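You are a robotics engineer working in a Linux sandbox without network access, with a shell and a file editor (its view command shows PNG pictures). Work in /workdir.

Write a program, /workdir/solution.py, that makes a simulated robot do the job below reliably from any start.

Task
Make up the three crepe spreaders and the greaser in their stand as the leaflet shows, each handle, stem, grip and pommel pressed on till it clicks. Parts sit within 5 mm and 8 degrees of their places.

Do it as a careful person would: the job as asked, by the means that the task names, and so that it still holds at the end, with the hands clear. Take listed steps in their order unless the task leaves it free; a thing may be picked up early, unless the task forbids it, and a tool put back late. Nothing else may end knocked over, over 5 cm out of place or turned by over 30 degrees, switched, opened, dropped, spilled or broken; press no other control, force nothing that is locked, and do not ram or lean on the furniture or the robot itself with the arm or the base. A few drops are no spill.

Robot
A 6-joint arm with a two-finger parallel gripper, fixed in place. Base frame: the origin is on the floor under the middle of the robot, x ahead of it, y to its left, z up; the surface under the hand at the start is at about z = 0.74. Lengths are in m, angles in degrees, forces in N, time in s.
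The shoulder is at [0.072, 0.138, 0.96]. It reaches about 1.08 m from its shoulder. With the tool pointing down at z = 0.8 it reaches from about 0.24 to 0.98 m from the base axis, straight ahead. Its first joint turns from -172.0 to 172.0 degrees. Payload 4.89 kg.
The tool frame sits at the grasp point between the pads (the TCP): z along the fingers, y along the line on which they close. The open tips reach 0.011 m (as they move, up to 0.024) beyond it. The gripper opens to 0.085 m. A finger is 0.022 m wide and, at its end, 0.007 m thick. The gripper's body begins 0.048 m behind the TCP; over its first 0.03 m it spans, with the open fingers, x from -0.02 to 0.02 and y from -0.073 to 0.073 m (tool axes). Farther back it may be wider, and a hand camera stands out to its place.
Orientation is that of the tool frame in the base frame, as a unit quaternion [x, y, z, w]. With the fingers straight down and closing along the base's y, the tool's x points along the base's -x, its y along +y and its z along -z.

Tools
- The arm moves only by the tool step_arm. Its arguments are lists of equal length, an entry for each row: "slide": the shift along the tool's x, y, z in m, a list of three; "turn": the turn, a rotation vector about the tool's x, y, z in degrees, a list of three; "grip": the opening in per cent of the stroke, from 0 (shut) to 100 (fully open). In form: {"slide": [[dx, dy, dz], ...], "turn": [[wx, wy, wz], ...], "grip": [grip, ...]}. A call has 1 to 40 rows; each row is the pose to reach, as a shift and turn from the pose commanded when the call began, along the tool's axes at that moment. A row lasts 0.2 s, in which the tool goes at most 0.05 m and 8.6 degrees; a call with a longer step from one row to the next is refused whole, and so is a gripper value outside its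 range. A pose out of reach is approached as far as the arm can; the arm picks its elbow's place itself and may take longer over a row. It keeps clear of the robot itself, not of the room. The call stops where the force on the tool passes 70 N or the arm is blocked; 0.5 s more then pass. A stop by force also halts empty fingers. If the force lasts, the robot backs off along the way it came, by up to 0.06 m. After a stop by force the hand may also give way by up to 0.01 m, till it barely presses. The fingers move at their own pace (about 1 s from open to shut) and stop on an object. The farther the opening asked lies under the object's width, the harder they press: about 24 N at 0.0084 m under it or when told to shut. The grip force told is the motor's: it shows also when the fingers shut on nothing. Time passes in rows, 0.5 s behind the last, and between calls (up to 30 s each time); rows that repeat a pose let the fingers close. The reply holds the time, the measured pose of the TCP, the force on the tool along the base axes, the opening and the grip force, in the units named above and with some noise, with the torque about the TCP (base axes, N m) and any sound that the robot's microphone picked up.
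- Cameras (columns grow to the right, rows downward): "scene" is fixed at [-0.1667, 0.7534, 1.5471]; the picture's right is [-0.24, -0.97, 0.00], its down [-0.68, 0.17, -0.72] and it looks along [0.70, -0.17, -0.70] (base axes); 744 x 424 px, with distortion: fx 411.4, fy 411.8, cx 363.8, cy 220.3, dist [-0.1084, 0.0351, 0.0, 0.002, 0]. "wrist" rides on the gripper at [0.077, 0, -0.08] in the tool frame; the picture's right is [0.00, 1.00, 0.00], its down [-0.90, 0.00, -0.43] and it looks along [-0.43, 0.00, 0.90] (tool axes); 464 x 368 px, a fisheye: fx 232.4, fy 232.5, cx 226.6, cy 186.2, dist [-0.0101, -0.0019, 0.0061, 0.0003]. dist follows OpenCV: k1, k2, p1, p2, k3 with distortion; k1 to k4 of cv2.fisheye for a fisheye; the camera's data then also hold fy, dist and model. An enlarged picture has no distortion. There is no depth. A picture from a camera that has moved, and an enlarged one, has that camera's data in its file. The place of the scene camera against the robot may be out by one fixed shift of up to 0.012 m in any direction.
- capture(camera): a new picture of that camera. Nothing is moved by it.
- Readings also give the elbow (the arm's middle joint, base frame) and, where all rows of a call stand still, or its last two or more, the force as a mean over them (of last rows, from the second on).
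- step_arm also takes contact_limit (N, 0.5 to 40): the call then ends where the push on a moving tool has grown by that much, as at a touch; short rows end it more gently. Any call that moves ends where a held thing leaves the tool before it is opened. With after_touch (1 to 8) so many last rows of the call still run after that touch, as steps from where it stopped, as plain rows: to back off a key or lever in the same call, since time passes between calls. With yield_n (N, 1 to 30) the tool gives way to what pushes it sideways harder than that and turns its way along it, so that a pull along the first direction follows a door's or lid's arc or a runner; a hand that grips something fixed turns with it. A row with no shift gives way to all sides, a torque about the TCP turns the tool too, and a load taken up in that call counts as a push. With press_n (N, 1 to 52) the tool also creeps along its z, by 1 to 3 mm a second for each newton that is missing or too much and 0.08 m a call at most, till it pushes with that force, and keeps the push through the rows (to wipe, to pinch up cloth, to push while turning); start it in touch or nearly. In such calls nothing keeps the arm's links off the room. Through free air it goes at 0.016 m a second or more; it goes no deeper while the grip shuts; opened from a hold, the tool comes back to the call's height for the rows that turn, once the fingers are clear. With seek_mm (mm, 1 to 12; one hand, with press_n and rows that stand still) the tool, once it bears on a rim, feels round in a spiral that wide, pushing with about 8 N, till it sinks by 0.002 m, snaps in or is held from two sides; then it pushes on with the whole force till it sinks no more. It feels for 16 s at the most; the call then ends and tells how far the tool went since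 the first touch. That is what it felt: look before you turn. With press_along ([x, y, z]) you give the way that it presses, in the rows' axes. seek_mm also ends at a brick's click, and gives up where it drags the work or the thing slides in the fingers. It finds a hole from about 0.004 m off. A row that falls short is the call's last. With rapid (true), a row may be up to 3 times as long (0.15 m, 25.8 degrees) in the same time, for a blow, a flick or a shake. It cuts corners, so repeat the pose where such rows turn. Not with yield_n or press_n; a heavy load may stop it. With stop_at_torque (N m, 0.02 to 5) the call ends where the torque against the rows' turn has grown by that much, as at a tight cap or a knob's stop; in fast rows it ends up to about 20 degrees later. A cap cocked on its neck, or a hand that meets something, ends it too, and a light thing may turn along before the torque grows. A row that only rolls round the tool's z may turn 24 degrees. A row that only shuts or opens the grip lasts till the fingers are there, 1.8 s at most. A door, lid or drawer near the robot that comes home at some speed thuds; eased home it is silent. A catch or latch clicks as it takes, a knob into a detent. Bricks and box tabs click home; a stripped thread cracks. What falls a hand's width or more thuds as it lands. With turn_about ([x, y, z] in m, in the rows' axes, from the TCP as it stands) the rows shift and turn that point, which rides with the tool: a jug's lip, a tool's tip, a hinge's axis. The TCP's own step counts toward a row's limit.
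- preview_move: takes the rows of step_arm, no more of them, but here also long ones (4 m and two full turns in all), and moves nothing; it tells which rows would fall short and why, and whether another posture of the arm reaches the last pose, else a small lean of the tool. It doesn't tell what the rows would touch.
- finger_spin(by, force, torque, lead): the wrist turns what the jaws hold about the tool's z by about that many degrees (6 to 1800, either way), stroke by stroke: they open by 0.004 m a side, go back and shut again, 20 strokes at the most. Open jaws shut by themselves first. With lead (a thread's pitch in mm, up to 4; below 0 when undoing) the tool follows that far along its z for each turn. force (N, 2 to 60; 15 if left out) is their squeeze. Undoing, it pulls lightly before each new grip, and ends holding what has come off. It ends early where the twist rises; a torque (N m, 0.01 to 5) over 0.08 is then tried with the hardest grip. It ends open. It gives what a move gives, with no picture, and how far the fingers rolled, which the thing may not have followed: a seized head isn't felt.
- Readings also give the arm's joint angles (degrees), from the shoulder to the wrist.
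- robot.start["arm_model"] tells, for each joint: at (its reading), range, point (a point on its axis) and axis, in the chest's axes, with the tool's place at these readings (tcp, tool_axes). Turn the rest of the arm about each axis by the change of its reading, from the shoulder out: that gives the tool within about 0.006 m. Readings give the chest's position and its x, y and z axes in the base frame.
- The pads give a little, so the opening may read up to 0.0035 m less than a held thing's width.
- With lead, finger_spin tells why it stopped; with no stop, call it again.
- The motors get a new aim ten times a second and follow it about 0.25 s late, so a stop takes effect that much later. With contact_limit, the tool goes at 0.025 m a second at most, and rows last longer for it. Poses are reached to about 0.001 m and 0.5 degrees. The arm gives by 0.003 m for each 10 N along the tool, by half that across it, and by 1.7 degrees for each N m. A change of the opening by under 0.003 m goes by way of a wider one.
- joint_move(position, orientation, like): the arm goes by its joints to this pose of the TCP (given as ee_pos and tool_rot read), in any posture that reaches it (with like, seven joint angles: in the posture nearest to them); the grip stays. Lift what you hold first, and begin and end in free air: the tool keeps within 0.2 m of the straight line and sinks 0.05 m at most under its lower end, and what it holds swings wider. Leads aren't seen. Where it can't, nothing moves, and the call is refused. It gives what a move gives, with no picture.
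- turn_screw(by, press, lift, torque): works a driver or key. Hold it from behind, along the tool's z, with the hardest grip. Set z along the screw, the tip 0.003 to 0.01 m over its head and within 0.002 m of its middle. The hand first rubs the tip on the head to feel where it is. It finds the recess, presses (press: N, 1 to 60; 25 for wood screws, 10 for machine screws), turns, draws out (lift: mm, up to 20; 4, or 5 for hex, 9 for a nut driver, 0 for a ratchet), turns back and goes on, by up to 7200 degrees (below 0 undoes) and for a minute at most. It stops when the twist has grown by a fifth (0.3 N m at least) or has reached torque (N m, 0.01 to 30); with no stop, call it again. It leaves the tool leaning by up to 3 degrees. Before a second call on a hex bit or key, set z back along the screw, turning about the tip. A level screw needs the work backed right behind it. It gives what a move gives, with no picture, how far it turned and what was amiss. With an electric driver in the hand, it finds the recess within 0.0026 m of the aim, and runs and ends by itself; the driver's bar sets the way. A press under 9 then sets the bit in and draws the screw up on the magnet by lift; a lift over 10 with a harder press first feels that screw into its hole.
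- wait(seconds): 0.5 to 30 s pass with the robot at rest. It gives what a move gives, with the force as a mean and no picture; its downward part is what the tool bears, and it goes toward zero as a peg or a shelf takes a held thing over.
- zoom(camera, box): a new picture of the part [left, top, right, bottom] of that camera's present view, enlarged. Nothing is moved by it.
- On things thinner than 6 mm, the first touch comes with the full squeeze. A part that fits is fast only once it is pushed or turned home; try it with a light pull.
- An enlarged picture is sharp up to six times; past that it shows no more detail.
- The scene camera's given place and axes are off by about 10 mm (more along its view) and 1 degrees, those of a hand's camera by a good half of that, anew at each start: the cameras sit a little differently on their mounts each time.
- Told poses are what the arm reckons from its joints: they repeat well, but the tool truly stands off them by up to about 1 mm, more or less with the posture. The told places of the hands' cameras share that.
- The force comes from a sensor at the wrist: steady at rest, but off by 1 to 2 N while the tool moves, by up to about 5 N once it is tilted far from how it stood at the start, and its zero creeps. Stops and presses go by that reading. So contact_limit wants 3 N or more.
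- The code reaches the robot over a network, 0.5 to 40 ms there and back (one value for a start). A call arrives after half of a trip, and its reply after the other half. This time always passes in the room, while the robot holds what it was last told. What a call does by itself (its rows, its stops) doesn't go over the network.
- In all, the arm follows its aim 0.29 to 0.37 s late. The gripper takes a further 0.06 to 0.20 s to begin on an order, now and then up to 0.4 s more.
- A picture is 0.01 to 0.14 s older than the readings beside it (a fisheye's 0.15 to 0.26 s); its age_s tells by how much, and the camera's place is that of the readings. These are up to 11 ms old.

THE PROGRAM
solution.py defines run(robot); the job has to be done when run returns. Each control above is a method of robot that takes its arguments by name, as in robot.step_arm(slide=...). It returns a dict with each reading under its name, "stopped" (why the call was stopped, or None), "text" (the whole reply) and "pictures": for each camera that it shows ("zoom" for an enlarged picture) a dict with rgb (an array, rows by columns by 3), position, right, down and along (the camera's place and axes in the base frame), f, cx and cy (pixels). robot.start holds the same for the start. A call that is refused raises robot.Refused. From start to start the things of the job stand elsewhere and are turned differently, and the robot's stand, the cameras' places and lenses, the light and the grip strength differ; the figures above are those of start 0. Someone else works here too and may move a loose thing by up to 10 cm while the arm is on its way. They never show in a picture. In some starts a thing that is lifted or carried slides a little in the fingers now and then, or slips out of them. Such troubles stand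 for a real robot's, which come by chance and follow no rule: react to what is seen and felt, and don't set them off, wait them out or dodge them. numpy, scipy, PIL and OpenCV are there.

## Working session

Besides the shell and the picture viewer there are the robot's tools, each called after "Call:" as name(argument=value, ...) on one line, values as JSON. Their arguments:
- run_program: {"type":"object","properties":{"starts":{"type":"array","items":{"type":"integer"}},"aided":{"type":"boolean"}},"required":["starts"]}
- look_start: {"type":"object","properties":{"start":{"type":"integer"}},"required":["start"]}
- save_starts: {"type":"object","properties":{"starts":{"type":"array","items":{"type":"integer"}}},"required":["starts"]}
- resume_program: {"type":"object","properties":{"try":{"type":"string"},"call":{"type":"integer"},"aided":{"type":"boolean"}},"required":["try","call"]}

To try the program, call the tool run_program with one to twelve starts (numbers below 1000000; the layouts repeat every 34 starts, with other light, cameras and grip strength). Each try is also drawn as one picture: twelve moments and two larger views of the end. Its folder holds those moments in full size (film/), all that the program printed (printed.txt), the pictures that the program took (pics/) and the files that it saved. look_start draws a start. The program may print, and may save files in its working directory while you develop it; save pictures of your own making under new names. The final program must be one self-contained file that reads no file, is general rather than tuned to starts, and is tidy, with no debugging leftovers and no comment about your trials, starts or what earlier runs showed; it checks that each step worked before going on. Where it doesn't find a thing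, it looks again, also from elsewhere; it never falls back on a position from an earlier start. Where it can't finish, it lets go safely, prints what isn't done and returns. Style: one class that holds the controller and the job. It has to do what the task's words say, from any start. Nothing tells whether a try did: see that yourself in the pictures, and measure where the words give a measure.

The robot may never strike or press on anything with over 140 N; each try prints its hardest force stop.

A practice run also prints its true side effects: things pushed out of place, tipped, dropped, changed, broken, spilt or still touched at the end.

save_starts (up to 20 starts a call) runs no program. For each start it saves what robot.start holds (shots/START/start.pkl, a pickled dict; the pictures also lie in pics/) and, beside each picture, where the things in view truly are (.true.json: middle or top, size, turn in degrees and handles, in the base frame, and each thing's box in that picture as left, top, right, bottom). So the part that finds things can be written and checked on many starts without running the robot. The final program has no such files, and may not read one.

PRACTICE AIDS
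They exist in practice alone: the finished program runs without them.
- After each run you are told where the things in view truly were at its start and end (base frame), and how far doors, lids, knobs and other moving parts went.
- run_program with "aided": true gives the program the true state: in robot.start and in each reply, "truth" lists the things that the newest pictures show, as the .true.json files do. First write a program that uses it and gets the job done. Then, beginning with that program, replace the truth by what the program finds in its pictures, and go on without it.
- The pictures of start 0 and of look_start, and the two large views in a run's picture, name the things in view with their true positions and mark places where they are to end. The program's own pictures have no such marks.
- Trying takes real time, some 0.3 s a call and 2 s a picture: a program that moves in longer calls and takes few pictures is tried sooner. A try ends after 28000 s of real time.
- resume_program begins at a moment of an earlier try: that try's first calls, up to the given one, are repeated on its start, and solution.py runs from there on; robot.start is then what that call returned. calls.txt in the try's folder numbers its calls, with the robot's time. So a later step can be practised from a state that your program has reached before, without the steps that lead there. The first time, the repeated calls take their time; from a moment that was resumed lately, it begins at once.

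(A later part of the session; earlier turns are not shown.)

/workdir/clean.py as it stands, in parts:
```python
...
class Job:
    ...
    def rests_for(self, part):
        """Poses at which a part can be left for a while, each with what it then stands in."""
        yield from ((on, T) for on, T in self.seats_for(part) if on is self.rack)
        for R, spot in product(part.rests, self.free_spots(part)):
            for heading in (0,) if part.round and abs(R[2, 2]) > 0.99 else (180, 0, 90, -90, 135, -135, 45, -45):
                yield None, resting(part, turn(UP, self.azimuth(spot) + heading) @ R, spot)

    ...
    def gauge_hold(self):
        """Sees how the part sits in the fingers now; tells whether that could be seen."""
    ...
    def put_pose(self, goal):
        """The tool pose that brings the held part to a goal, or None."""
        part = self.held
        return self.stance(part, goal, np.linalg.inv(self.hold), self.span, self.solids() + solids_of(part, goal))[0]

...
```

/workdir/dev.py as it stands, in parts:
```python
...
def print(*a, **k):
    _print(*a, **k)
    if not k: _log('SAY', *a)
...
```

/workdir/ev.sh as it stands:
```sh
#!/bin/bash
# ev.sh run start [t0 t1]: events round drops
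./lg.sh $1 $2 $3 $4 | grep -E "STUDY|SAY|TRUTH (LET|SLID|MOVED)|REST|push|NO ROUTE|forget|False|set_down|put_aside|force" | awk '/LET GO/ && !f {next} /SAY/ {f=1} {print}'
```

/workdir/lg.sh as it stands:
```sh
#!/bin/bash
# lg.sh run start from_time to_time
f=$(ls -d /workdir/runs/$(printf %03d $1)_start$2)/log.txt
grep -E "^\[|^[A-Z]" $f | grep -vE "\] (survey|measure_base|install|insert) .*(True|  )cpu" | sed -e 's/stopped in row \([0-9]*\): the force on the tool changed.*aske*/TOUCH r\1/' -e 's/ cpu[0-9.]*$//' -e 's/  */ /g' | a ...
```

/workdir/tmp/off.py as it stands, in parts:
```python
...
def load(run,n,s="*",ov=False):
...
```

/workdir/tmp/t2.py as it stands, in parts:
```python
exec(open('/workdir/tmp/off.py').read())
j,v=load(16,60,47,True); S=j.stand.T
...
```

```bash
cd /workdir && cat src/things.py src/vision.py
```

```text
# ---------------------------------------------------------------- the things of the job

def new_thing(name, kind, colour, bodies, hole=None, **more):
    """A thing made of convex bodies; hole is the height and radius of a bore in one of its ends."""
    cloud = np.concatenate([body.cloud for body in bodies])
    size = np.cbrt(sum(np.ptp(body.cloud, axis=0).prod() for body in bodies))
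    return NS(name=name, kind=kind, colour=colour, bodies=bodies, hole=hole, cloud=cloud, size=size,
              middle=(cloud.min(0) + cloud.max(0)) / 2, height=cloud[:, 2].max(), round=bodies[0].round,
              T=None, on=None, home=False, last_seen=None, doubts=0, **more)


def new_part(name, kind, colour, bodies, base, seat, depth, width, holds, rests, hole=None):
    """A part that goes depth into or over its base, to the pose seat in the base's frame.

    It is gripped across its width, at one of the heights in holds, and stays on a table in the attitudes in rests.
    """
    part = new_thing(name, kind, colour, bodies, hole, base=base, seat=seat, depth=depth, width=width, rests=rests,
                     clicks=kind not in ('bar', 'puck'), misses=0)
    part.grasps = grasps_of(part, holds)
    return part


def new_fixtures():
    stand = new_thing('stand', 'stand', 'stand', [brick((-150, 150), (-110, 110), (0, 32))])
    rack = new_thing('rack', 'rack', 'wood', [brick((-120, 120), (-32, 32), (0, 36))])
    card = NS(cloud=np.array([[x, y, z] for x in (-210, 210) for y, z in ((-96.5, 0), (37.5, 265))]) * MM, round=False)
    return stand, rack, new_thing('leaflet', 'leaflet', 'pale', [card])


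def new_parts(stand):
    """The parts, in the order of the leaflet's steps."""
    bars, handles, grips = [], [], []
    any_way = list(turn(Y, [0, 90, 180]))
    for (x, length), size, colour, tall in zip(SLOTS, ('short', 'medium', 'long'), ('red', 'green', 'blue'),
                                               (124, 149, 174)):
        block = [brick((-length / 2 / MM, length / 2 / MM), (-9, 9), (0, 40), 1.1)]
        bars.append(new_part(f'{size} bar', 'bar', 'wood', block, stand, frame([x, SEAT_Y, SLOT_FLOOR], turn(UP, 90)),
                             0.018, 0.018, [0.036, 0.039, 0.02], any_way + [turn(X, 90)], (0.04, 0.005)))
        dowel = [lathe((5.5, 14), (6.5, 15), (6.5, tall - 1.2), (5.3, tall)), lathe((3.8, 0), (4.8, 1), (4.8, 14))]
        handles.append(new_part(f'{size} handle', 'handle', 'wood', dowel, bars[-1], frame([0, 0, 0.026]),
                                0.014, 0.013, np.r_[tall - 20, tall - 12, tall - 45:8:-16] * MM, [turn(Y, 90)]))
        cap = [lathe((10.4, 0), (11.5, 2), (11.5, 29.7), (9.5, 33.5))]
        grips.append(new_part(f'{colour} grip', 'grip', colour, cap, handles[-1], frame([0, 0, (tall - 26) * MM]),
                              0.026, 0.023, [0.021, 0.025, 0.012], any_way, (0.0, 0.0065)))
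    felt = [lathe((26.3, 0), (27.5, 1.2), (27.5, 26.8), (26.3, 28))]
    puck = new_part('felt puck', 'puck', 'pale', felt, stand, frame([WELL_X, SEAT_Y, WELL_FLOOR]),
                    0.011, 0.055, [0.028, 0.022, 0.014, 0.006], any_way, (0.028, 0.005))
    pin = [lathe((25.4, 16), (26, 16.6), (26, 18.5), (25.4, 19.1)), lathe((6, 19), (6, 73), (5, 74)),
           lathe((3.5, 0), (4.5, 1), (4.5, 16))]
    stem = new_part('greaser stem', 'stem', 'steel', pin, puck, frame([0, 0, 0.012]),
                    0.016, 0.012, [0.056, 0.066, 0.044], turn(Y, [36, 110]))
    knob = [lathe((10, 5), (15.6, 13.7), (17, 24), (12, 32.7)), lathe((10, 0), (10, 5))]
    pommel = new_part('black pommel', 'pommel', 'black', knob, stem, frame([0, 0, 0.058]),
                      0.016, 0.033, [0.023, 0.012], turn(Y, [0, 68, 95, 180]))
    return bars[::-1] + handles[::-1] + grips[::-1] + [puck, stem, pommel]


def rack_seats(part):
    """The poses in the rack's frame at which a part may stand in it."""
    if part.kind == 'handle':
        return [frame([x, 0, RACK_FLOOR]) for x in RACK_HOLES]
    return [frame([RACK_STEM, 0, RACK_STEM_FLOOR])] if part.kind == 'stem' else []


def resting(thing, R, point):
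    """The pose of a thing that is turned by R and rests on a level surface, its middle over a point of it."""
    return frame(np.r_[(point - R @ thing.middle)[:2], point[2] - (thing.cloud @ R[2]).min()], R)


def squared(thing, R):
    """An attitude rid of a round thing's spin, and set level if it is nearly so."""
    if thing.round:
        R = R @ turn(UP, np.degrees(np.arctan2(R[2, 1], R[2, 0])))
    up = R @ np.where(abs(R[2]) < 0.09, 0, R[2])
    return Rot.from_rotvec(np.cross(up, UP) / np.linalg.norm(up)).as_matrix() @ R


def grasps_of(part, holds):
    """The ways to grip a part, cheapest first: the tool's pose in the part's frame, the width, and a cost."""
    grasps = []

    def add(point, R, width, cost):
        grasps.append(NS(G=frame(point, R) @ frame([0, 0, PAD_DEPTH - tip_reach(width)]), width=width, cost=cost))

    shifts = (0,) if part.round else (0, -0.02, 0.02, -0.04, 0.04)
    for tilt in TILTS:
        R, cost = tool_axes(0, tilt), abs(tilt) / 12 + 0.2 * (tilt < 0)
        cos, sin = abs(R[2, 2]), abs(R[0, 2])
        for rank, height in enumerate(holds):
            for shift in shifts:
                add([shift, 0, height], R, part.width, cost + min(0.5 * rank ** 2, rank + 1) + abs(shift) * 40)
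            # A thin part that lies flat has to be taken with the very tips.
            short = PAD_DEPTH * sin + PAD_HALF * cos + 0.002 - part.width / 2
            if part.round and short > 0 and sin > 0.45:
                add([-np.sign(tilt) * short, 0, height], R, part.width, cost + min(0.5 * rank ** 2, rank + 1) + 4)
        # A low part that lies on its side can be taken across its height.
        if part.height < 0.05 and abs(tilt) < 65:
            short = PAD_DEPTH * cos + PAD_HALF * sin + 0.003 - part.width / 2
            for side, shift in product((90, -90), shifts):
                point = part.middle + turn(X, side) @ [shift, 0, short]
                add(point, turn(X, side) @ R, part.height, cost + abs(shift) * 40 + 4)
    return sorted(grasps, key=lambda grasp: grasp.cost)


def mouth_of(part):
    """Points round the place where a part enters its base, in the frame of the seated part."""
    if part.kind == 'bar':
        half = part.bodies[0].cloud[:, 0].max()
        return np.array([[x, y, part.depth] for x in np.linspace(-half, half, 7) for y in (-0.01, 0.01)])
    radius = 0.028 if part.kind in ('puck', 'stem') else 0.008
    return turn(UP, np.arange(0, 360, 30))[:, :, 0] * radius + UP * part.depth


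def squashed(part, hold, width):
    """A part as it looks between the fingers, which squash felt."""
    if part.kind != 'puck':
        return part
    across, squash = hold[1, :3], max(0.0, 1 - (width + 0.0005) / part.width)
    cloud = part.cloud - squash * np.outer((part.cloud - part.middle) @ across, across)
    return NS(**{**vars(part), 'bodies': [NS(cloud=cloud, round=True)]})


def solids_of(thing, T):
    """A thing as boxes with rounded upright edges: (pose, half sizes, radius). The leaflet brings the wall along."""
    if thing.kind == 'leaflet':
        return [(T @ frame([0, -0.0295, 0.1325], turn(X, -26.8)), np.array([0.213, 0.003, 0.151]), 0.0),
                (T @ frame([0, 0.04, 0.09]), np.array([0.213, 0.06, 0.09]), 0.0),
                (T @ frame([0, 0.3, 0.5]), np.array([0.45, 0.19, 0.5]), 0.0)]
    solids = []
    for body in thing.bodies:
        low, high = body.cloud.min(0), body.cloud.max(0)
        half = (high - low) / 2
        solids.append((T @ frame((low + high) / 2), half * UP if body.round else half, half[0] * body.round))
    return solids


def gap_to(solids, centres, radii):
    """The least gap between each set of balls and the solids."""
    gap = np.full(centres.shape[:-2], 1.0)
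    for T, half, radius in solids:
        q = abs((centres - T[:3, 3]) @ T[:3, :3]) - half
        flat = np.hypot(np.maximum(q[..., 0], 0), np.maximum(q[..., 1], 0)) - radius
        gap = np.minimum(gap, (np.hypot(np.maximum(flat, 0), np.maximum(q[..., 2], 0)) - radii).min(-1))
    return gap


def balls_of(thing):
    """Balls (x, y, z, radius) that fill a part."""
    balls = []
    for T, half, radius in solids_of(thing, np.eye(4)):
        half = half + [radius, radius, 0]
        r = max(half.min(), 0.006)
        spans = [np.linspace(r - h, h - r, int(np.ceil((h - r) / r)) + 1) if h > r else [0] for h in half]
        spots = np.stack(np.meshgrid(*spans), -1).reshape(-1, 3)
        if radius:
            spots[:, :2] *= np.minimum(1, (radius - r) / (np.hypot(*spots[:, :2].T) + 1e-9)).clip(0)[:, None]
        balls.append(np.c_[carry(T, spots), np.full(len(spots), r)])
    return np.concatenate(balls)


# ---------------------------------------------------------------- the hand

def tip_reach(opening):
    """How far the finger tips stand beyond the tool's origin."""
    return 0.024 - 0.0572 + np.sqrt(0.0572 ** 2 - (opening / 2 - 0.0058) ** 2)


def hand_balls(opening, tip):
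    """Balls (x, y, z, radius) round the hand and its camera, in the tool frame; the radii include a margin."""
    y, knee, heel = opening / 2, 0.056 + opening * 0.085, -0.06 - opening * 0.2
    finger = [(0.009, y + 0.004, tip - 0.002, 0.004), (0.008, y + 0.009, tip - 0.007, 0.0055)]
    finger += [(0.005, y + 0.006, tip - k, 0.008) for k in (0.008, 0.018, 0.028)]
    finger += [(0.009, y + 0.009, tip - 0.047, 0.013), (0.005, y + 0.024, tip - 0.047, 0.014),
               (0.005, (y + 0.024 + knee) / 2, (tip - 0.047 + heel) / 2, 0.015), (0.005, knee, heel, 0.017),
               (0.007, y / 2 + 0.013, tip / 2 - 0.066, 0.018), (0.003, 0.045, -0.09, 0.022),
               (0.002, 0.013, -0.07, 0.024)]
    balls = [(sx * x, sy * y, z, r) for x, y, z, r in finger for sx in (-1, 1) for sy in (-1, 1)]
    balls += [(0.083, 0, -0.092, 0.029), (0.052, 0, -0.105, 0.02), (-0.042, 0, -0.094, 0.027), (-0.042, 0, -0.112, 0.027)]
    balls += [(0, 0, z, 0.048) for z in np.arange(-0.105, -0.28, -0.028)]
    return np.array(balls)


def hand_clouds(opening):
    """Convex pieces of the hand that hide things from its camera."""
    y, tip, knee, heel = opening / 2, tip_reach(opening), 0.056 + opening * 0.085, -0.06 - opening * 0.2
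    pieces = [[(0.011, y, tip), (0.011, y + 0.008, tip), (0.011, y, tip - 0.038), (0.011, y + 0.014, tip - 0.038)],
              [(0.0135, y + 0.006, tip - 0.042), (0.0135, y + 0.031, tip - 0.042), (0.0135, knee + 0.008, heel + 0.004),
               (0.0135, knee, heel - 0.01)],
              [(0.0195, y + 0.001, tip - 0.046), (0.0195, y + 0.012, tip - 0.041), (0.0195, y + 0.018, tip - 0.05),
               (0.0195, 0.005, -0.085), (0.0195, 0.022, -0.085)],
              [(0.017, 0, -0.06), (0.017, 0.03, -0.06), (0.036, 0, -0.085), (0.036, 0.045, -0.085)]]
    return [np.array([(sx * x, sy * y, z) for x, y, z in piece for sx in (-1, 1)]) for piece in pieces for sy in (-1, 1)]


def tool_axes(heading, tilt=0.0):
    """The tool's axes with its camera looking along heading and its fingers leaning that way by tilt."""
    return turn(UP, heading) @ turn(Y, 180 - tilt)


# ---------------------------------------------------------------- shapes

def lathe(*rings):
    """A convex round body from (radius, height) rings in mm."""
    a = np.linspace(0, 2 * np.pi, 48, endpoint=False)
    cloud = np.concatenate([np.c_[r * np.cos(a), r * np.sin(a), np.full(len(a), z)] for r, z in rings])
    return NS(cloud=cloud * MM, round=True)


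def brick(x, y, z, bevel=0.0):
    """A box from its three (low, high) spans in mm, with bevelled edges."""
    cloud = [[s[k] + (0 if axis == j else bevel * (1 - 2 * k)) for j, (s, k) in enumerate(zip((x, y, z), corner))]
             for corner in np.ndindex(2, 2, 2) for axis in range(3)]
    return NS(cloud=np.unique(cloud, axis=0) * MM, round=False)


def frame(p=(0, 0, 0), R=None):
    T = np.eye(4)
    T[:3, 3] = p
    if R is not None:
        T[:3, :3] = R
    return T


def turn(axis, degrees):
    return Rot.from_rotvec(np.multiply.outer(np.radians(degrees), axis)).as_matrix()


SPINS = np.stack([frame(R=R) for R in turn(UP, np.arange(0, 360, 7.5))])


def carry(T, points):
    return points @ T[:3, :3].T + T[:3, 3]


def yaw_of(T):
    return np.degrees(np.arctan2(T[1, 0], T[0, 0]))


def lean_of(T):
    return np.degrees(np.arccos(np.clip(T[2, 2], -1, 1)))


def wrap(degrees):
    return (degrees + 180) % 360 - 180


def nudged(T, x, pivot):
    """T shifted by x[:3] and turned by the rotation vector x[3:] about the pivot."""
    R = Rot.from_rotvec(x[3:]).as_matrix()
    return frame(pivot + x[:3] - R @ pivot, R) @ T


def between(A, B, shares):
    """Poses on the straight way from A to B."""
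    w = Rot.from_matrix(B[:3, :3] @ A[:3, :3].T).as_rotvec()
    return [nudged(A, np.r_[B[:3, 3] - A[:3, 3], w] * share, A[:3, 3]) for share in shares]


def apart(A, B):
    """The distance and the angle between two poses."""
    return np.linalg.norm(B[:3, 3] - A[:3, 3]), np.degrees(Rot.from_matrix(B[:3, :3] @ A[:3, :3].T).magnitude())


def raised(T, height):
    return frame(UP * height) @ T


# ---------------------------------------------------------------- pictures

def tints(rgb):
    """Red over green, green over blue and brightness, all as logarithms."""
    log = np.log(np.asarray(rgb, np.float32) + 4)
    return np.stack([log[..., 0] - log[..., 1], log[..., 1] - log[..., 2], log.mean(-1)], -1)


def likeness(tint, colour):
    """How well tints, taken relative to the table top, match a colour: 0 to 1."""
    soft = np.array([0.05, 0.05, 0.2], np.float32)
    inside = [(np.minimum(tint - low, high - tint) / soft).min(-1)
              for low, high in np.array(COLOURS[colour], np.float32).transpose(0, 2, 1)]
    return np.clip(0.5 + np.max(inside, 0), 0, 1)


def place_of(picture):
    return frame(picture['position'], Rot.from_matrix(np.c_[picture['right'], picture['down'], picture['along']]).as_matrix())


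def project(view, points):
    q = (points - view.T[:3, 3]) @ view.T[:3, :3]
    x = q[..., :2] / np.maximum(q[..., 2:], 0.004)
    if view.dist is not None:
        r2 = np.minimum((x * x).sum(-1, keepdims=True), 1.6)
        x = x * (1 + view.dist[0] * r2 + view.dist[1] * r2 * r2)
    return x * view.f + view.centre


def ground(view, pixel, z):
    """The point at height z that a pixel of an undistorted picture shows."""
    ray = view.T[:3, :3] @ np.r_[(np.asarray(pixel) - view.centre) / view.f, 1]
    return view.T[:3, 3] + ray * (z - view.T[2, 3]) / min(ray[2], -0.05)


def sample(image, uv):
    """Values of an image at pixel places of any shape; nought outside it."""
    flat = np.clip(uv.reshape(-1, 2), -9, 9999).astype(np.float32)
    rows = np.resize(flat, (max(1, -(-len(flat) // 512)), 512, 2))
    out = cv2.remap(image, rows, None, cv2.INTER_LINEAR)
    return out.reshape((-1,) + image.shape[2:])[:len(flat)].reshape(uv.shape[:-1] + image.shape[2:])


def paint(view, clouds, grow=0):
    """The mask of what convex clouds of points cover in a picture."""
    mask = np.zeros(view.rgb.shape[:2], np.uint8)
    for cloud in clouds:
        if ((cloud - view.T[:3, 3]) @ view.T[:3, 2]).max() > 0.01:
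            corners = np.clip(project(view, cloud), -20000, 20000)
            cv2.fillConvexPoly(mask, cv2.convexHull(np.round(corners).astype(np.int32)), 1)
    if grow:
        kernel = np.ones((2 * abs(grow) + 1,) * 2, np.uint8)
        mask = cv2.dilate(mask, kernel) if grow > 0 else cv2.erode(mask, kernel)
    return mask


def clouds_of(thing, T=None, floor=-np.inf):
    """The corners of a thing's convex pieces, as far as they stand out of what it is sunk in."""
    clouds = [carry(thing.T if T is None else T, body.cloud) for body in thing.bodies]
    return [np.maximum(cloud, [-np.inf, -np.inf, floor]) for cloud in clouds if cloud[:, 2].max() > floor + 0.001]


def outline(view, thing, T):
    """Points on a thing's outline and their outward normals in the picture."""
    clouds = clouds_of(thing, T)
    points, normals = [], []
    hulls = [cv2.convexHull(project(view, cloud).astype(np.float32), returnPoints=False)[:, 0] for cloud in clouds]
    for k, (cloud, hull) in enumerate(zip(clouds, hulls)):
        ring = cloud[np.r_[hull, hull[0]]]
        uv = project(view, ring)
        edge = np.diff(uv, axis=0)
        run = np.r_[0, np.cumsum(np.linalg.norm(edge, axis=1) + 1e-9)]
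        at = np.linspace(0, run[-1], int(np.clip(run[-1] / 3, 24, 220)), endpoint=False)
        i = np.searchsorted(run, at, 'right') - 1
        share = ((at - run[i]) / (run[i + 1] - run[i]))[:, None]
        depth = np.maximum((ring - view.T[:3, 3]) @ view.T[:3, 2], 0.004)[:, None]
        share = share * depth[i] / (share * depth[i] + (1 - share) * depth[i + 1])
        point = ring[i] * (1 - share) + ring[i + 1] * share
        normal = edge[i, ::-1] * [1, -1] / (run[i + 1] - run[i])[:, None]
        spot = project(view, point)
        normal *= np.sign(((spot - uv.mean(0)) * normal).sum(1))[:, None]
        free = sample(paint(view, clouds[:k] + clouds[k + 1:], 2), spot) == 0
        points.append(point[free])
        normals.append(normal[free])
    return np.concatenate(points), np.concatenate(normals)


def rims(view, T):
    """Points on the edges of the stand's top, their normals, and which lie on its outer edge."""
    rows = []
    for x, y, w, l in [(x, SEAT_Y, 0.0096, l / 2 + 0.0009) for x, l in SLOTS] + [(0, 0, 0.15, 0.11)]:
        outer = w > 0.1
        for s in (-1, 1):
            rows += [(x + s * w, y + t, s, 0, outer) for t in np.linspace(0.003 - l, l - 0.003, 30)]
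            rows += [(x + t, y + s * l, 0, s, outer) for t in np.linspace(0.003 - w, w - 0.003, 30 if outer else 8)]
    for a in np.linspace(0, 2 * np.pi, 48, endpoint=False):
        rows.append((WELL_X + 0.0285 * np.cos(a), SEAT_Y + 0.0285 * np.sin(a), np.cos(a), np.sin(a), False))
    rows = np.array(rows, float)
    points = carry(T, np.c_[rows[:, :2], np.full(len(rows), STAND_TOP)])
    out = rows[:, 2:4] @ T[:3, :2].T
    spot = project(view, points)
    along = project(view, points + 1e-4 * np.cross(UP, out)) - spot
    normals = along[:, ::-1] * [1, -1] / (np.linalg.norm(along, axis=1)[:, None] + 1e-12)
    normals *= np.sign(((project(view, points + 1e-4 * out) - spot) * normals).sum(1))[:, None]
    outer = rows[:, 4] > 0
    keep = ~outer | (((view.T[:3, 3] - points) * out).sum(1) < -0.005)
    return points[keep], normals[keep], outer[keep]


def brow(view, thing, T):
    """Points on the near edge of a handle's top, and their normals in the picture, which point across that top."""
    eye = carry(np.linalg.inv(T), view.T[:3, 3]) - UP * thing.height
    count = 13 if eye[2] > 0.3 * np.linalg.norm(eye) else 0
    out = turn(UP, np.degrees(np.arctan2(eye[1], eye[0])) + np.linspace(-50, 50, 13))[:count, :, 0]
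    points = carry(T, out * 0.0053 + UP * thing.height)
    along = project(view, points + 1e-4 * np.cross(UP, out) @ T[:3, :3].T) - project(view, points)
    return points, along[:, ::-1] * [1, -1] / np.linalg.norm(along, axis=1)[:, None]


def edges(view, thing, T, reach, hidden, floor=-np.inf):
    """Where a picture shows a thing's edges, searched within reach (m) of where T puts them."""
    if thing.kind == 'stand':
        points, normals, outer = rims(view, T)
    else:
        points, normals = outline(view, thing, T)
        count = len(points)
        if thing.kind == 'handle':
            points, normals = (np.concatenate(pair) for pair in zip((points, normals), brow(view, thing, T)))
        outer = np.arange(len(points)) < count
    spot = project(view, points)
    far = np.linalg.norm(points - view.T[:3, 3], axis=1)
    keep = (points[:, 2] > floor) & (sample(1 - hidden, spot) > 0) & (spot.min(1) > 5) & (spot < np.subtract(hidden.shape[::-1], 6)).all(1)
    points, normals, outer, spot, far = (a[keep] for a in (points, normals, outer, spot, far))
    if not len(points):
        return NS(points=points, normals=normals, at=spot, good=outer)
    scale = view.f / np.median(far)
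    span = float(np.clip(reach * scale, 2.5, 90))
    deep = int(np.clip((0.009 if thing.colour == 'black' else 0.005) * scale, 6, 90))
    steps = np.arange(-span - deep / 2, span + 3.01, 0.5)
    line = spot[:, None] + normals[:, None] * steps[:, None]
    side = (normals[:, ::-1] * [1, -1])[:, None]
    rgb = sum(sample(view.rgb, line + side * k) for k in (-1.2, 0, 1.2)) / 3
    slope = gaussian_filter1d(np.sqrt(rgb + 4), 1.6, axis=1, order=1) * 2
    tint = tints(gaussian_filter1d(rgb, 1.6, axis=1)) - view.table
    if thing.kind == 'stand':
        score = np.where(outer[:, None], slope[..., 0] + slope[..., 2] - 2 * slope[..., 1], slope.mean(-1) * 1.7)
    else:
        like = likeness(tint, thing.colour)
        within = np.max([np.roll(like, k, 1) for k in np.linspace(4, deep, 5).astype(int)], 0)
        beyond = np.roll(like, -5, 1)
        score = np.linalg.norm(slope, axis=-1) * within * np.where(outer[:, None], 1 - 0.85 * beyond, beyond)
        if thing.colour == 'black':
            score *= np.where(slope.sum(-1) > 0, 1, 0.3)
    score[:, :deep] = score[:, -5:] = 0
    score *= sample(1 - hidden, line)
    i = np.clip((score / (1 + (steps / span) ** 2)).argmax(1), 5, len(steps) - 6)
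    row = np.arange(len(i))
    sharp = score if thing.kind == 'stand' else np.linalg.norm(slope, axis=-1)
    i = i - 2 + np.stack([sharp[row, i + k] for k in range(-2, 3)]).argmax(0)
    a, b, c = (sharp[row, i + k] for k in (-1, 0, 1))
    offset = steps[i] + np.clip(0.25 * (a - c) / np.minimum(a - 2 * b + c, -1e-6), -0.5, 0.5)
    good = (score.max(1) > 0.12) & (b >= np.maximum(a, c))
    return NS(points=points, normals=normals, at=spot + normals * offset[:, None], good=good)


def fit(sights, thing, T, slack, reach, floor=-np.inf, about=None):
    """Fits a thing's pose to its edges in some sights: each a picture and the pieces that hide things in it.

    slack tells how far it may be from T: three shifts (m) and three turns (degrees) in the frame about.
    Returns the pose, the share of the visible edge that bears it out, and the length of that edge in points.
    """
    about = frame(carry(T, thing.middle)) if about is None else about
    basis = np.kron(np.eye(2), about[:3, :3]) * np.r_[slack[:3], np.radians(slack[3:])]
    pivot = about[:3, 3]
    views, hidden = zip(*[(view, view.hand | paint(view, covers, 3)) for view, covers in sights])
    x, pose, share, count = np.zeros(6), T, 0.0, 0
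    for span in [reach * 0.55 ** k for k in range(12) if reach * 0.55 ** k > 0.0007] + [0.0007] * 2:
        found = [edges(view, thing, pose, span, mask, floor) for view, mask in zip(views, hidden)]
        count = sum(len(e.good) for e in found)
        if sum(e.good.sum() for e in found) < 8:
            return NS(T=pose, share=0.0, count=count)
        local = [carry(np.linalg.inv(pose), e.points[e.good]) for e in found]

        def misfit(x):
            moved = nudged(T, basis @ x, pivot)
            return np.concatenate([((project(view, carry(moved, p)) - e.at[e.good]) * e.normals[e.good]).sum(1)
                                   for view, p, e in zip(views, local, found)])

        scale = max(0.8, 0.35 * span * views[0].f / np.linalg.norm(pivot - views[0].T[:3, 3]))
        r = misfit(x)
        J = np.stack([misfit(x + 1e-3 * e) - r for e in np.eye(6)], 1) / 1e-3
        step = np.zeros(6)
        for _ in range(6):
            weight = 1 / (1 + ((r + J @ step) / scale) ** 2) ** 1.5 / (2 * scale) ** 2
            step = -np.linalg.solve((J.T * weight) @ J + np.eye(6), (J.T * weight) @ r + x)
        x = x + step
        pose = nudged(T, basis @ x, pivot)
        share = float((abs(misfit(x)) < 2 * scale).sum() / count)
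    return NS(T=pose, share=share, count=count)
```

```bash
cd /workdir && for s in 45 48 50 51; do echo == $s; ./lg.sh 17 $s | grep -v "set_down False" | tail -14; done
```

```text
== 45
[620s c286] choose_move green grip cost 16.6 w0.023 pick [895.4 518.2 772. ] y-99.5 l138.4 put [820.5 379.4 766.7] y117.2 l150.0 REST None [-1. 0. 0.]
[636s c290] v106 fit green grip 0.94/220 [899.2 536.8 773.5] y-104.7 l161.5 d[0.37 1.04 0.05] a5.1 err[-0.17 1.69 -0.35]
[643s c294] pick green grip True
[643s c295] v107 fit green grip 0.75/97 [899.3 536.7 823.7] y-104.7 l161.9 d[ 0.19 -0.12 0.59] a0.4 err[0.01 1.68 0.74]
[643s c295] v107 fit green grip 0.90/96 [898.6 534.1 824.5] y-104.7 l165.5 d[-0.32 -1.72 1.11] a4.0 err[-0.49 0.08 1.26]
[643s c295] v107 fit green grip 0.09/127 [899.4 537.4 814.8] y-104.7 l161.6 d[ 0.26 0.5 -0.22] a0.1 err[ 0.08 2.3 -8.07]
[643s c295] v107 fit green grip 0.00/79 [899.2 536.9 831. ] y-104.7 l161.5 d[0. 0. 0.] a0.0 err[-0.17 1.79 8.15]
[643s c295] v107 fit green grip 0.96/96 [898.4 533.3 825. ] y-104.7 l167.9 d[-0.32 -1.92 1.44] a6.4 err[-0.5 -0.12 1.59]
[643s c295] gauge_hold True hold [-12.66 -0.15 7.33] axis [46.16 -0.02 33.95]
[643s c295] SAY Stopped: there is no place to set a part down.
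[647s c296] TRUTH LET GO green grip [898. 530. 758.] [23. 23. 34.]
[647s c296] [894.9 519.3 771.8] y-104.8 l138.4 F [1.3, -0.1, 2.0] w 0.0223 TOUCH r13 
[656s c299] SAY Not in place: green grip, red grip, felt puck, greaser stem, black pommel.
[656s c299] SAY real 745 cpu 39 views 107
== 48
[576s c284] survey 
[576s c284] survey 
[576s c284] choose_move medium handle cost 12.7 w0.013 pick [624.9 598.4 799.4] y-135.2 l172.5 put [211.4 420.5 767.4] y70.2 l172.5 REST None [-1. 0. 
[588s c287] v102 fit medium handle 0.99/240 [534.4 507.7 778.9] y88.9 l90.0 d[ 0.19 -0.7 0.21] a0.0 err[ 0.32 -0.83 0.92]
[596s c291] pick medium handle True
[596s c292] v103 fit medium handle 1.00/164 [533.8 506.6 831.1] y50.8 l90.8 d[-0.55 -1.1 1.81] a0.8 err[-0.23 -1.03 2.13]
[596s c292] gauge_hold True hold [130.02 -0.22 1.57] axis [-56.73 0.17 8.06]
[596s c292] set_down rack False
[596s c292] set_down rack False
[596s c292] SAY Stopped: there is no place to set a part down.
[600s c293] TRUTH LET GO medium handle [588. 560. 778.] [ 13. 13. 149.]
[600s c293] [625.4 597.4 799.7] y-135.5 l172.6 F [-0.7, 0.2, 2.1] w 0.0124 TOUCH r12 
[608s c296] SAY Not in place: medium handle, short handle, blue grip, green grip, red grip, felt puck, greaser stem, black pommel.
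[608s c296] SAY real 652 cpu 39 views 103
== 50
[584s c268] survey 
[584s c268] choose_move short handle cost 16.7 w0.013 pick [641.4 207.6 822.2] y138.5 l165.0 put [845.1 -35.8 767.9] y177.4 l165.0 REST None [-1. 0. 0
[596s c271] v101 fit short handle 0.99/152 [699.1 156.6 800.8] y-38.2 l90.0 d[ 0.49 -0.37 0.09] a0.0 err[ 0.69 -0.31 0.78]
[604s c276] pick short handle True
[604s c277] v102 fit short handle 0.98/94 [699.2 157.1 850.7] y-43.8 l89.5 d[-0.53 0.61 0.69] a0.4 err[-0.24 0.2 1.17]
[604s c277] gauge_hold True hold [-78.48 0. 0.71] axis [55.47 0.06 14.36]
[604s c277] set_down rack False
[604s c277] set_down rack False
[604s c277] set_down rack False
[604s c277] SAY Stopped: there is no place to set a part down.
[608s c278] TRUTH LET GO short handle [653. 198. 800.] [ 13. 13. 124.]
[608s c278] [643. 206.9 822.1] y138.5 l165.1 F [-0.4, 0.1, 0.6] w 0.0123 TOUCH r13 
[616s c281] SAY Not in place: short handle, blue grip, green grip, red grip, felt puck, greaser stem, black pommel.
[616s c281] SAY real 677 cpu 37 views 102
== 51
[334s c172] survey 
[334s c172] survey 
[334s c172] choose_move medium handle cost 12.7 w0.013 pick [ 917.9 -364.3 799. ] y138.5 l172.5 put [598.6 -93.3 767. ] y-9.8 l172.5 REST None [-1. 0.
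[342s c175] v71 fit medium handle 0.96/237 [ 822.3 -278.5 778.4] y144.0 l90.0 d[-0.27 0.83 0.15] a0.3 err[-0.21 0.77 0.39]
[353s c182] pick medium handle True
[353s c183] v72 fit medium handle 1.00/154 [ 822.7 -277. 830.9] y-58.3 l90.6 d[0.27 1.09 1.37] a0.6 err[0.16 1.26 1.16]
[353s c183] gauge_hold True hold [130.14 0.06 2.59] axis [-56.77 0.01 7.79]
[353s c183] set_down rack False
[353s c183] set_down rack False
[353s c183] SAY Stopped: there is no place to set a part down.
[357s c184] TRUTH LET GO medium handle [ 879. -328. 779.] [ 13. 13. 149.]
[357s c184] [ 918.1 -362.8 799.5] y138.2 l172.7 F [-0.4, 0.2, 0.2] w 0.0126 TOUCH r13 
[366s c187] SAY Not in place: medium handle, short handle, blue grip, green grip, red grip, felt puck, greaser stem, black pommel.
[366s c187] SAY real 404 cpu 19 views 72
```

```bash
cd /workdir && cat > tmp/sd.py <<'E'
exec(open('/workdir/tmp/off.py').read())
for s,n,hold in ((45,107,None),(48,103,None),(50,102,None),(51,72,None)):
    j,v=load(17,n,s,True)
    part=j.held
    j.look=lambda *a: v
    print(s,part.name,j.gauge_hold(), j.hold[:3,3]*1e3)
    for j.daring in (0,0.002,0.004,0.007):
        res=[]
        for on,T in j.rests_for(part):
            put=j.put_pose(T)
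            res.append(put is not None)
        print('  daring',j.daring,sum(res),len(res))
E
python tmp/sd.py
```

```text
45 green grip True [-12.66  -0.16   7.34]
  daring 0 0 80
  daring 0.002 43 80
  daring 0.004 44 80
  daring 0.007 44 80
48 medium handle True [130.05  -0.2    1.56]
  daring 0 0 50
  daring 0.002 47 50
  daring 0.004 47 50
  daring 0.007 47 50
50 short handle True [-78.42   0.01   0.68]
  daring 0 0 59
  daring 0.002 54 59
  daring 0.004 54 59
  daring 0.007 54 59
51 medium handle True [130.01   0.06   2.48]
  daring 0 0 58
  daring 0.002 53 58
  daring 0.004 53 58
  daring 0.007 53 58
```

```bash
cd /workdir && ./lg.sh 17 53 | grep -v "set_down False" | tail -50
```

```text
[302s c156] choose_move long handle cost 0.6 w0.013 pick [720. 474.2 919.8] y-149.5 l179.0 put [436.2 437.4 951.9] y-144.1 l180.0 
[305s c159] v66 fit long handle 0.83/206 [722.2 475.4 747.7] y-44.5 l0.5 d[ 0.58 -0.3 -0.11] a0.6 err[-0.52 0.05 -0.26]
[312s c163] pick long handle True
[312s c164] v67 fit long handle 0.79/87 [722.2 475.2 797.6] y-44.5 l0.5 d[ 0.49 -0.16 0.07] a0.0 err[-0.43 -0.11 -0.39]
[312s c164] v67 fit long handle 1.00/84 [720.5 474.3 798.6] y-44.5 l0.6 d[ 0.24 -0.29 1.02] a1.1 err[-0.67 -0.24 0.56]
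[312s c164] gauge_hold True hold [ 1.64 0. 171.49] axis [ -0.87 0.09 -57.29]
[315s c166] TRUTH SLID long handle [-32.77 57.26 138.82]
[315s c166] [722.7 520.2 970.5] y-146.9 l179.6 F [0.0, -0.4, 0.3] w 0.0 DEV DROP 
[315s c166] forget long handle 
[315s c166] SAY The long handle slipped out of the fingers.
[323s c167] TRUTH LET GO long handle [721. 587. 747.] [ 13. 13. 174.]
[340s c174] STUDY v68 long handle [720.31 586.57 746.34] up [ 1. 0. -0.] on None err [-0.69 -0.43 -0.66]
[340s c174] survey 
[340s c174] survey 
[340s c174] choose_move long handle cost 18.1 w0.013 pick [699.9 628.8 766.6] y115.7 l135.0 put [419.8 425.5 820. ] y-144.1 l135.0 
[351s c177] v73 fit black pommel 0.00/109 [734.8 552.5 739.8] y0.0 l0.0 d[ 0.64 -1.72 0. ] a0.0 err[-140.23 -56.52 0.19]
[351s c178] v74 fit long handle 0.79/158 [683.3 665.7 746.5] y-64.5 l90.0 d[0.33 0.51 0.12] a0.3 err[-0.35 0.08 -0.54]
[358s c182] pick long handle True
[358s c183] v75 fit long handle 0.53/58 [683.2 665.8 797. ] y-91.9 l90.1 d[ 0.21 0.16 -0.04] a0.1 err[-0.45 0.24 -0.18]
[358s c183] v75 fit long handle 0.62/58 [683.8 665.2 799.4] y-69.5 l91.1 d[ 0.59 -0.52 0.85] a1.1 err[-0.07 -0.43 0.71]
[358s c183] v75 fit long handle 0.49/68 [682.4 667. 792.9] y119.7 l89.8 d[-0.58 1.33 4.33] a0.2 err[-1.23 1.42 -3.81]
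[358s c183] v75 fit long handle 0.63/57 [684.5 663.7 804.2] y-66.5 l91.4 d[ 1.57 -1.87 -2.87] a1.4 err[ 0.92 -1.79 4.98]
[358s c183] v75 fit long handle 0.62/60 [684.6 663.4 805.9] y-65.4 l96.4 d[ 1.18 -1.87 -0.62] a6.4 err[ 0.52 -1.78 -0.76]
[358s c183] v75 fit long handle 0.48/64 [681.8 668.1 789. ] y115.0 l88.0 d[-1.2 2.5 11.2] a2.0 err[-1.85 2.58 -4.94]
[358s c183] v75 fit long handle 0.84/37 [686.4 658.4 820.3] y-64.5 l93.3 d[ 3.38 -7.12 2.47] a3.3 err[ 2.73 -7.03 18.33]
[358s c183] gauge_hold True hold [25.42 -0.09 20.4 ] axis [-42.77 0.04 -38.13]
[370s c186] v76 fit long handle 0.63/35 [436.2 437.2 830. ] y-144.0 l0.4 d[-0.14 -0.05 0.98] a0.1 err[-15.36 -11.26 7.03]
[370s c186] v76 fit long handle 0.59/34 [435.2 436.6 830.3] y-144.0 l0.8 d[-0.37 -0.19 1.29] a0.7 err[-15.58 -11.4 7.34]
[370s c186] v76 fit long handle 0.18/34 [436.5 437.4 821. ] y-144.0 l0.5 d[ 0.07 0.06 -0. ] a0.0 err[-15.14 -11.14 -1.95]
[370s c186] v76 fit long handle 0.00/17 [436.4 437.4 837.1] y-144.0 l0.4 d[0. 0. 0.] a0.0 err[-15.22 -11.21 14.05]
[370s c186] v76 fit long handle 0.97/34 [427.3 431.5 832.8] y-144.1 l4.5 d[-3.44 -2.07 3.44] a4.5 err[-18.66 -13.28 9.49]
[370s c186] gauge_hold True hold [30.11 0.49 9.92] axis [-45.59 -0.1 -34.71]
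[370s c187] v77 fit long bar 0.97/63 [436.5 437.4 754. ] y-136.6 l0.1 d[ 0.27 -0.04 0.01] a0.0 err[-0.53 -0.65 -0.04]
[370s c187] measure_base long handle True
[377s c193] [444.8 442.6 831.1] y-144.6 l127.1 F [7.0, 1.6, 0.9] w 0.0127 TOUCH r4 
[379s c194] [445.2 443.4 830.2] y-144.5 l127.1 F [7.1, 1.2, -0.3] w 0.0125 TOUCH r6 
[380s c196] v78 fit long bar 1.00/53 [436.5 437.4 753.9] y-136.6 l0.1 d[-0.02 0. -0.01] a0.0 err[-0.54 -0.64 -0.05]
[380s c196] v78 fit long bar 0.20/46 [436.3 437.5 760.8] y-136.6 l0.1 d[-0.17 0.18 -0.14] a0.0 err[-0.69 -0.47 6.82]
[380s c196] sticks long handle False
[380s c196] press long handle False off [ 0.21 0.6 29.46]
[381s c197] insert long handle False
[381s c197] set_down rack False
[381s c197] SAY Stopped: there is no place to set a part down.
[382s c198] TRUTH LET GO long handle [459. 452. 881.] [ 13. 13. 174.]
[382s c198] [445.5 442.4 830.2] y-144.7 l127.4 F [7.1, 1.9, 0.8] w 0.0125 TOUCH r5 
[383s c199] TRUTH MOVED long handle [459. 452. 881.] [437. 438. 877.]
[390s c201] TRUTH MOVED long handle [437. 438. 877.] [316. 484. 778.]
[390s c201] [ 381.5 369.6 1195.8] y-130.6 l177.0 F [0.8, 0.7, -0.6] w 0.0853 thud
[390s c201] SAY Not in place: long handle, medium handle, short handle, blue grip, green grip, red grip, felt puck, greaser stem, black pommel.
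[390s c201] SAY real 427 cpu 23 views 78
```

```bash
cd /workdir && ./ev.sh 17 52 | tail -40
```

```text
[254s c94] STUDY v47 greaser stem none
[308s c107] STUDY v53 greaser stem none
[359s c120] STUDY v59 greaser stem none
[394s c127] STUDY v65 medium handle [818.97 368.89 823.36] up [ 0. -0. 1.] on None err [-0.03 0.89 1.36]
[422s c139] STUDY v72 greaser stem [953.11 251.16 797.68] up [ 0. -0. 1.] on None err [0.11 1.16 0.68]
[456s c150] TRUTH SLID long bar [ 0.6 -0.75 34.3 ]
[456s c150] forget long bar 
[456s c150] SAY The long bar slipped out of the fingers.
[465s c151] TRUTH LET GO long bar [637. 522. 792.] [ 18. 180. 40.]
[482s c158] STUDY v78 long bar [636.44 522.42 792.12] up [-0. 0. 1.] on None err [-0.56 0.42 0.12]
[515s c179] TRUTH LET GO long bar [624. 474. 774.] [ 18. 180. 40.]
[545s c202] TRUTH LET GO medium bar [583. 526. 774.] [ 18. 150. 40.]
[576s c225] TRUTH LET GO short bar [539. 577. 774.] [ 18. 120. 40.]
[601s c243] TRUTH SLID long handle [-0.14 1.21 11.3 ]
[609s c246] TRUTH SLID long handle [ 1.05 0.01 -10.41]
[612s c248] TRUTH LET GO long handle [625. 474. 867.] [ 13. 13. 174.]
[648s c268] TRUTH LET GO medium handle [582. 526. 854.] [ 13. 13. 149.]
[664s c277] TRUTH SLID short handle [40.7 26.1 82.29]
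[664s c277] forget short handle 
[664s c277] SAY The short handle slipped out of the fingers.
[672s c278] TRUTH LET GO short handle [822. 365. 782.] [ 13. 13. 124.]
[686s c283] STUDY v113 short handle none
[719s c293] STUDY v117 short handle none
[746s c300] STUDY v121 short handle none
[791s c315] STUDY v125 short handle none
[816s c322] STUDY v131 short handle none
[842s c329] STUDY v134 short handle none
[886s c342] STUDY v137 short handle none
[919s c351] STUDY v144 short handle none
[950s c360] STUDY v147 short handle none
[981s c369] STUDY v151 short handle none
[1020s c381] STUDY v157 short handle none
[1047s c388] STUDY v161 short handle none
[1092s c402] STUDY v165 short handle none
[1134s c415] STUDY v174 short handle none
[1166s c424] STUDY v177 short handle none
[1209s c437] STUDY v181 short handle none
[1246s c448] STUDY v188 short handle none
[1256s c449] SAY DEV patience
[1256s c449] SAY real 1170 cpu 122 views 191
```

```bash
cd /workdir && ./lg.sh 17 52 60 440 | grep -v "fit stand" | head -90
```

```text
[67s c30] v17 fit rack 0.79/177 [879.7 315.7 740.2] y138.4 l0.1 d[-0.75 -0.85 0.09] a0.4 err[-7.29 6.77 0.2 ]
[72s c32] v18 fit rack 0.60/220 [879.1 316.7 740.2] y138.5 l0.1 d[-0.61 0.96 0.02] a0.1 err[-7.9 7.73 0.22]
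[72s c32] v18 fit long handle 0.42/151 [860.4 331.7 748.2] y138.5 l1.1 d[ 2.38 -2.89 -0.01] a1.1 err[-0.94 1.25 0.22]
[72s c32] v18 fit long handle 0.95/151 [863.4 330.9 748.2] y138.5 l0.1 d[ 3.83 -3.23 -0. ] a0.1 err[0.51 0.9 0.22]
[72s c32] v18 fit medium handle 0.00/121 [902.7 295.8 748.2] y138.5 l0.1 d[0. 0. 0.] a0.0 err[ 83.86 -72.12 0.71]
[72s c32] v18 fit medium handle 0.51/122 [906.2 292. 748.2] y138.5 l1.4 d[ 5.03 -3.57 -0.02] a1.3 err[ 88.89 -75.69 0.69]
[72s c32] v18 fit short handle 0.00/96 [946.6 256.9 748.2] y138.5 l0.1 d[0. 0. 0.] a0.0 err[ 40.72 -34.98 0.2 ]
[72s c32] v18 fit short handle 0.00/96 [946.6 256.9 748.2] y138.5 l0.1 d[0. 0. 0.] a0.0 err[ 40.72 -34.98 0.2 ]
[72s c32] v18 fit greaser stem 0.00/67 [813.2 375.1 760.2] y138.5 l0.1 d[0. 0. 0.] a0.0 err[-139.73 125.11 0.24]
[72s c32] v18 fit greaser stem 0.00/67 [813.2 375.1 760.2] y138.5 l0.1 d[0. 0. 0.] a0.0 err[-139.73 125.11 0.24]
[78s c34] v19 fit rack 0.60/213 [879.3 317. 740.3] y138.4 l0.1 d[0.24 0.27 0.04] a0.0 err[-7.66 8.01 0.26]
[78s c34] v19 fit long handle 0.90/144 [863.5 332.2 748.2] y138.4 l0.2 d[ 3.69 -2.41 -0.03] a0.2 err[0.6 2.01 0.23]
[78s c34] v19 fit medium handle 0.00/120 [946.8 257.2 748.2] y138.4 l0.1 d[0. 0. 0.] a0.0 err[ 127.92 -110.75 0.75]
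[78s c34] v19 fit medium handle 0.00/120 [946.8 257.2 748.2] y138.4 l0.1 d[0. 0. 0.] a0.0 err[ 127.92 -110.75 0.75]
[78s c34] v19 fit short handle 0.43/96 [904.4 294.2 748.2] y138.4 l1.6 d[ 2.88 -2.61 -0.03] a1.5 err[-0.07 1.49 0.23]
[78s c34] v19 fit short handle 0.98/95 [907.3 293. 748.2] y138.4 l0.1 d[ 4.2 -3.14 -0.01] a0.1 err[1.26 0.96 0.25]
[78s c34] v19 fit greaser stem 0.00/58 [813.5 375.4 760.3] y138.4 l0.1 d[0. 0. 0.] a0.0 err[-139.46 125.43 0.27]
[78s c34] v19 fit greaser stem 0.00/58 [813.5 375.4 760.3] y138.4 l0.1 d[0. 0. 0.] a0.0 err[-139.46 125.43 0.27]
[83s c36] v20 fit rack 0.64/206 [879. 316.7 740.3] y138.4 l0.1 d[-0.29 -0.32 0.04] a0.0 err[-7.94 7.68 0.3 ]
[83s c36] v20 fit long handle 0.70/146 [862.8 333.4 748.3] y138.4 l0.6 d[ 3.23 -1.64 -0. ] a0.7 err[-0.18 2.46 0.29]
[83s c36] v20 fit medium handle 0.00/129 [946.5 256.8 748.3] y138.4 l0.1 d[0. 0. 0.] a0.0 err[ 127.59 -111.08 0.82]
[83s c36] v20 fit medium handle 0.00/129 [946.5 256.8 748.3] y138.4 l0.1 d[0. 0. 0.] a0.0 err[ 127.59 -111.08 0.82]
[83s c36] v20 fit short handle 0.43/99 [903. 295.3 748.3] y138.4 l1.9 d[ 1.93 -1.63 -0.05] a1.9 err[-1.33 2.15 0.25]
[83s c36] v20 fit short handle 0.65/100 [906.6 293.1 748.3] y138.4 l0.2 d[ 3.76 -2.9 -0.01] a0.3 err[0.5 0.88 0.3 ]
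[83s c36] v20 fit greaser stem 0.00/59 [813.2 375.1 760.3] y138.4 l0.1 d[0. 0. 0.] a0.0 err[-139.75 125.12 0.28]
[83s c36] v20 fit greaser stem 0.16/61 [817.8 376. 760.3] y138.4 l0.8 d[4.93 1.12 0. ] a0.7 err[-134.82 126.25 0.28]
[83s c36] read_rack 
[91s c40] v23 fit green grip 1.00/108 [815.2 206. 740.1] y-0.0 l0.1 d[-0.11 -0.14 -0.02] a0.1 err[ 0.13 1.01 -0.16]
[91s c41] v24 fit felt puck 1.00/31 [957.8 254.5 740.1] y-0.0 l0.0 d[-5.98 -1.67 -0.01] a0.0 err[ 584.75 -176.47 0.11]
[91s c41] read_rack 
[95s c44] v26 fit blue grip 1.00/106 [575.6 111.9 740.1] y0.0 l0.1 d[-0.33 -0.04 -0.01] a0.1 err[ 0.57 0.89 -0.15]
[95s c45] v27 fit red grip 0.84/112 [582.6 223.5 740.1] y-0.0 l0.1 d[ 0.01 -0.06 -0.04] a0.1 err[ 0.55 1.46 -0.17]
[95s c46] v28 fit felt puck 0.00/49 [983.7 263.1 740.1] y0.0 l0.0 d[-0.73 0.8 -0. ] a0.0 err[ 610.69 -167.88 0.11]
[95s c47] v29 fit black pommel 0.83/150 [524.8 250.8 740. ] y-0.0 l0.0 d[ 0.7 -1.29 -0.08] a0.0 err[0.83 1.8 0.38]
[95s c47] read_rack 
[100s c49] read_rack 
[106s c51] read_rack 
[140s c63] STUDY v32 greaser stem none
[194s c76] STUDY v38 greaser stem none
[214s c79] read_rack 
[218s c82] read_rack 
[254s c94] STUDY v47 greaser stem none
[308s c107] STUDY v53 greaser stem none
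[359s c120] STUDY v59 greaser stem none
[394s c127] STUDY v65 medium handle [818.97 368.89 823.36] up [ 0. -0. 1.] on None err [-0.03 0.89 1.36]
[406s c133] v71 fit felt puck 0.28/75 [964.7 264.9 740.1] y0.0 l0.0 d[-1.12 -0.3 -0. ] a0.0 err[ 591.65 -166.1 0.11]
[406s c133] read_rack 
[422s c139] STUDY v72 greaser stem [953.11 251.16 797.68] up [ 0. -0. 1.] on None err [0.11 1.16 0.68]
[422s c139] survey 
[422s c139] survey 
[422s c139] survey 
[422s c139] choose_move long bar cost 0.3 w0.018 pick [355.8 814.6 786. ] y-53.0 l179.8 put [624. 474.6 800. ] y-141.0 l180.0 
[440s c143] v76 fit long bar 0.98/220 [355.2 813.3 740.5] y127.1 l0.1 d[-0.7 -1.44 0.38] a0.1 err[0.18 0.22 0.46]
```

```bash
cd /workdir && cat mont.py; ls runs/017_start52/ runs/017_start52/v | head -30; cat runs/017_start52/calls.txt | sed -n 1,5p
```

```text
import sys,cv2,numpy as np
def mont(files,cols,out,scale=1):
    ims=[cv2.imread(f) for f in files]
    h=max(i.shape[0] for i in ims);w=max(i.shape[1] for i in ims)
    rows=(len(ims)+cols-1)//cols
    M=np.zeros((rows*h,cols*w,3),np.uint8)
    for k,i in enumerate(ims):
        M[k//cols*h:k//cols*h+i.shape[0],k%cols*w:k%cols*w+i.shape[1]]=i
    if scale!=1: M=cv2.resize(M,None,fx=scale,fy=scale,interpolation=cv2.INTER_AREA if scale<1 else cv2.INTER_CUBIC)
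    cv2.imwrite(out,M)
if __name__=='__main__':
    mont(sys.argv[4:],int(sys.argv[2]),sys.argv[1],float(sys.argv[3]))
runs/017_start52/:
calls.txt
film
film.png
log.txt
pics
printed.txt
solution.py
v

runs/017_start52/v:
001.jpg
001.pkl
002.jpg
002.pkl
003.jpg
003.pkl
004.jpg
004.pkl
005.jpg
005.pkl
006.jpg
006.pkl
007.jpg
007.pkl
008.jpg
008.pkl
009.jpg
009.pkl
010.jpg
1 0.1 s capture
2 5.0 s step_arm
3 5.1 s zoom
4 5.2 s zoom
5 9.7 s step_arm
```

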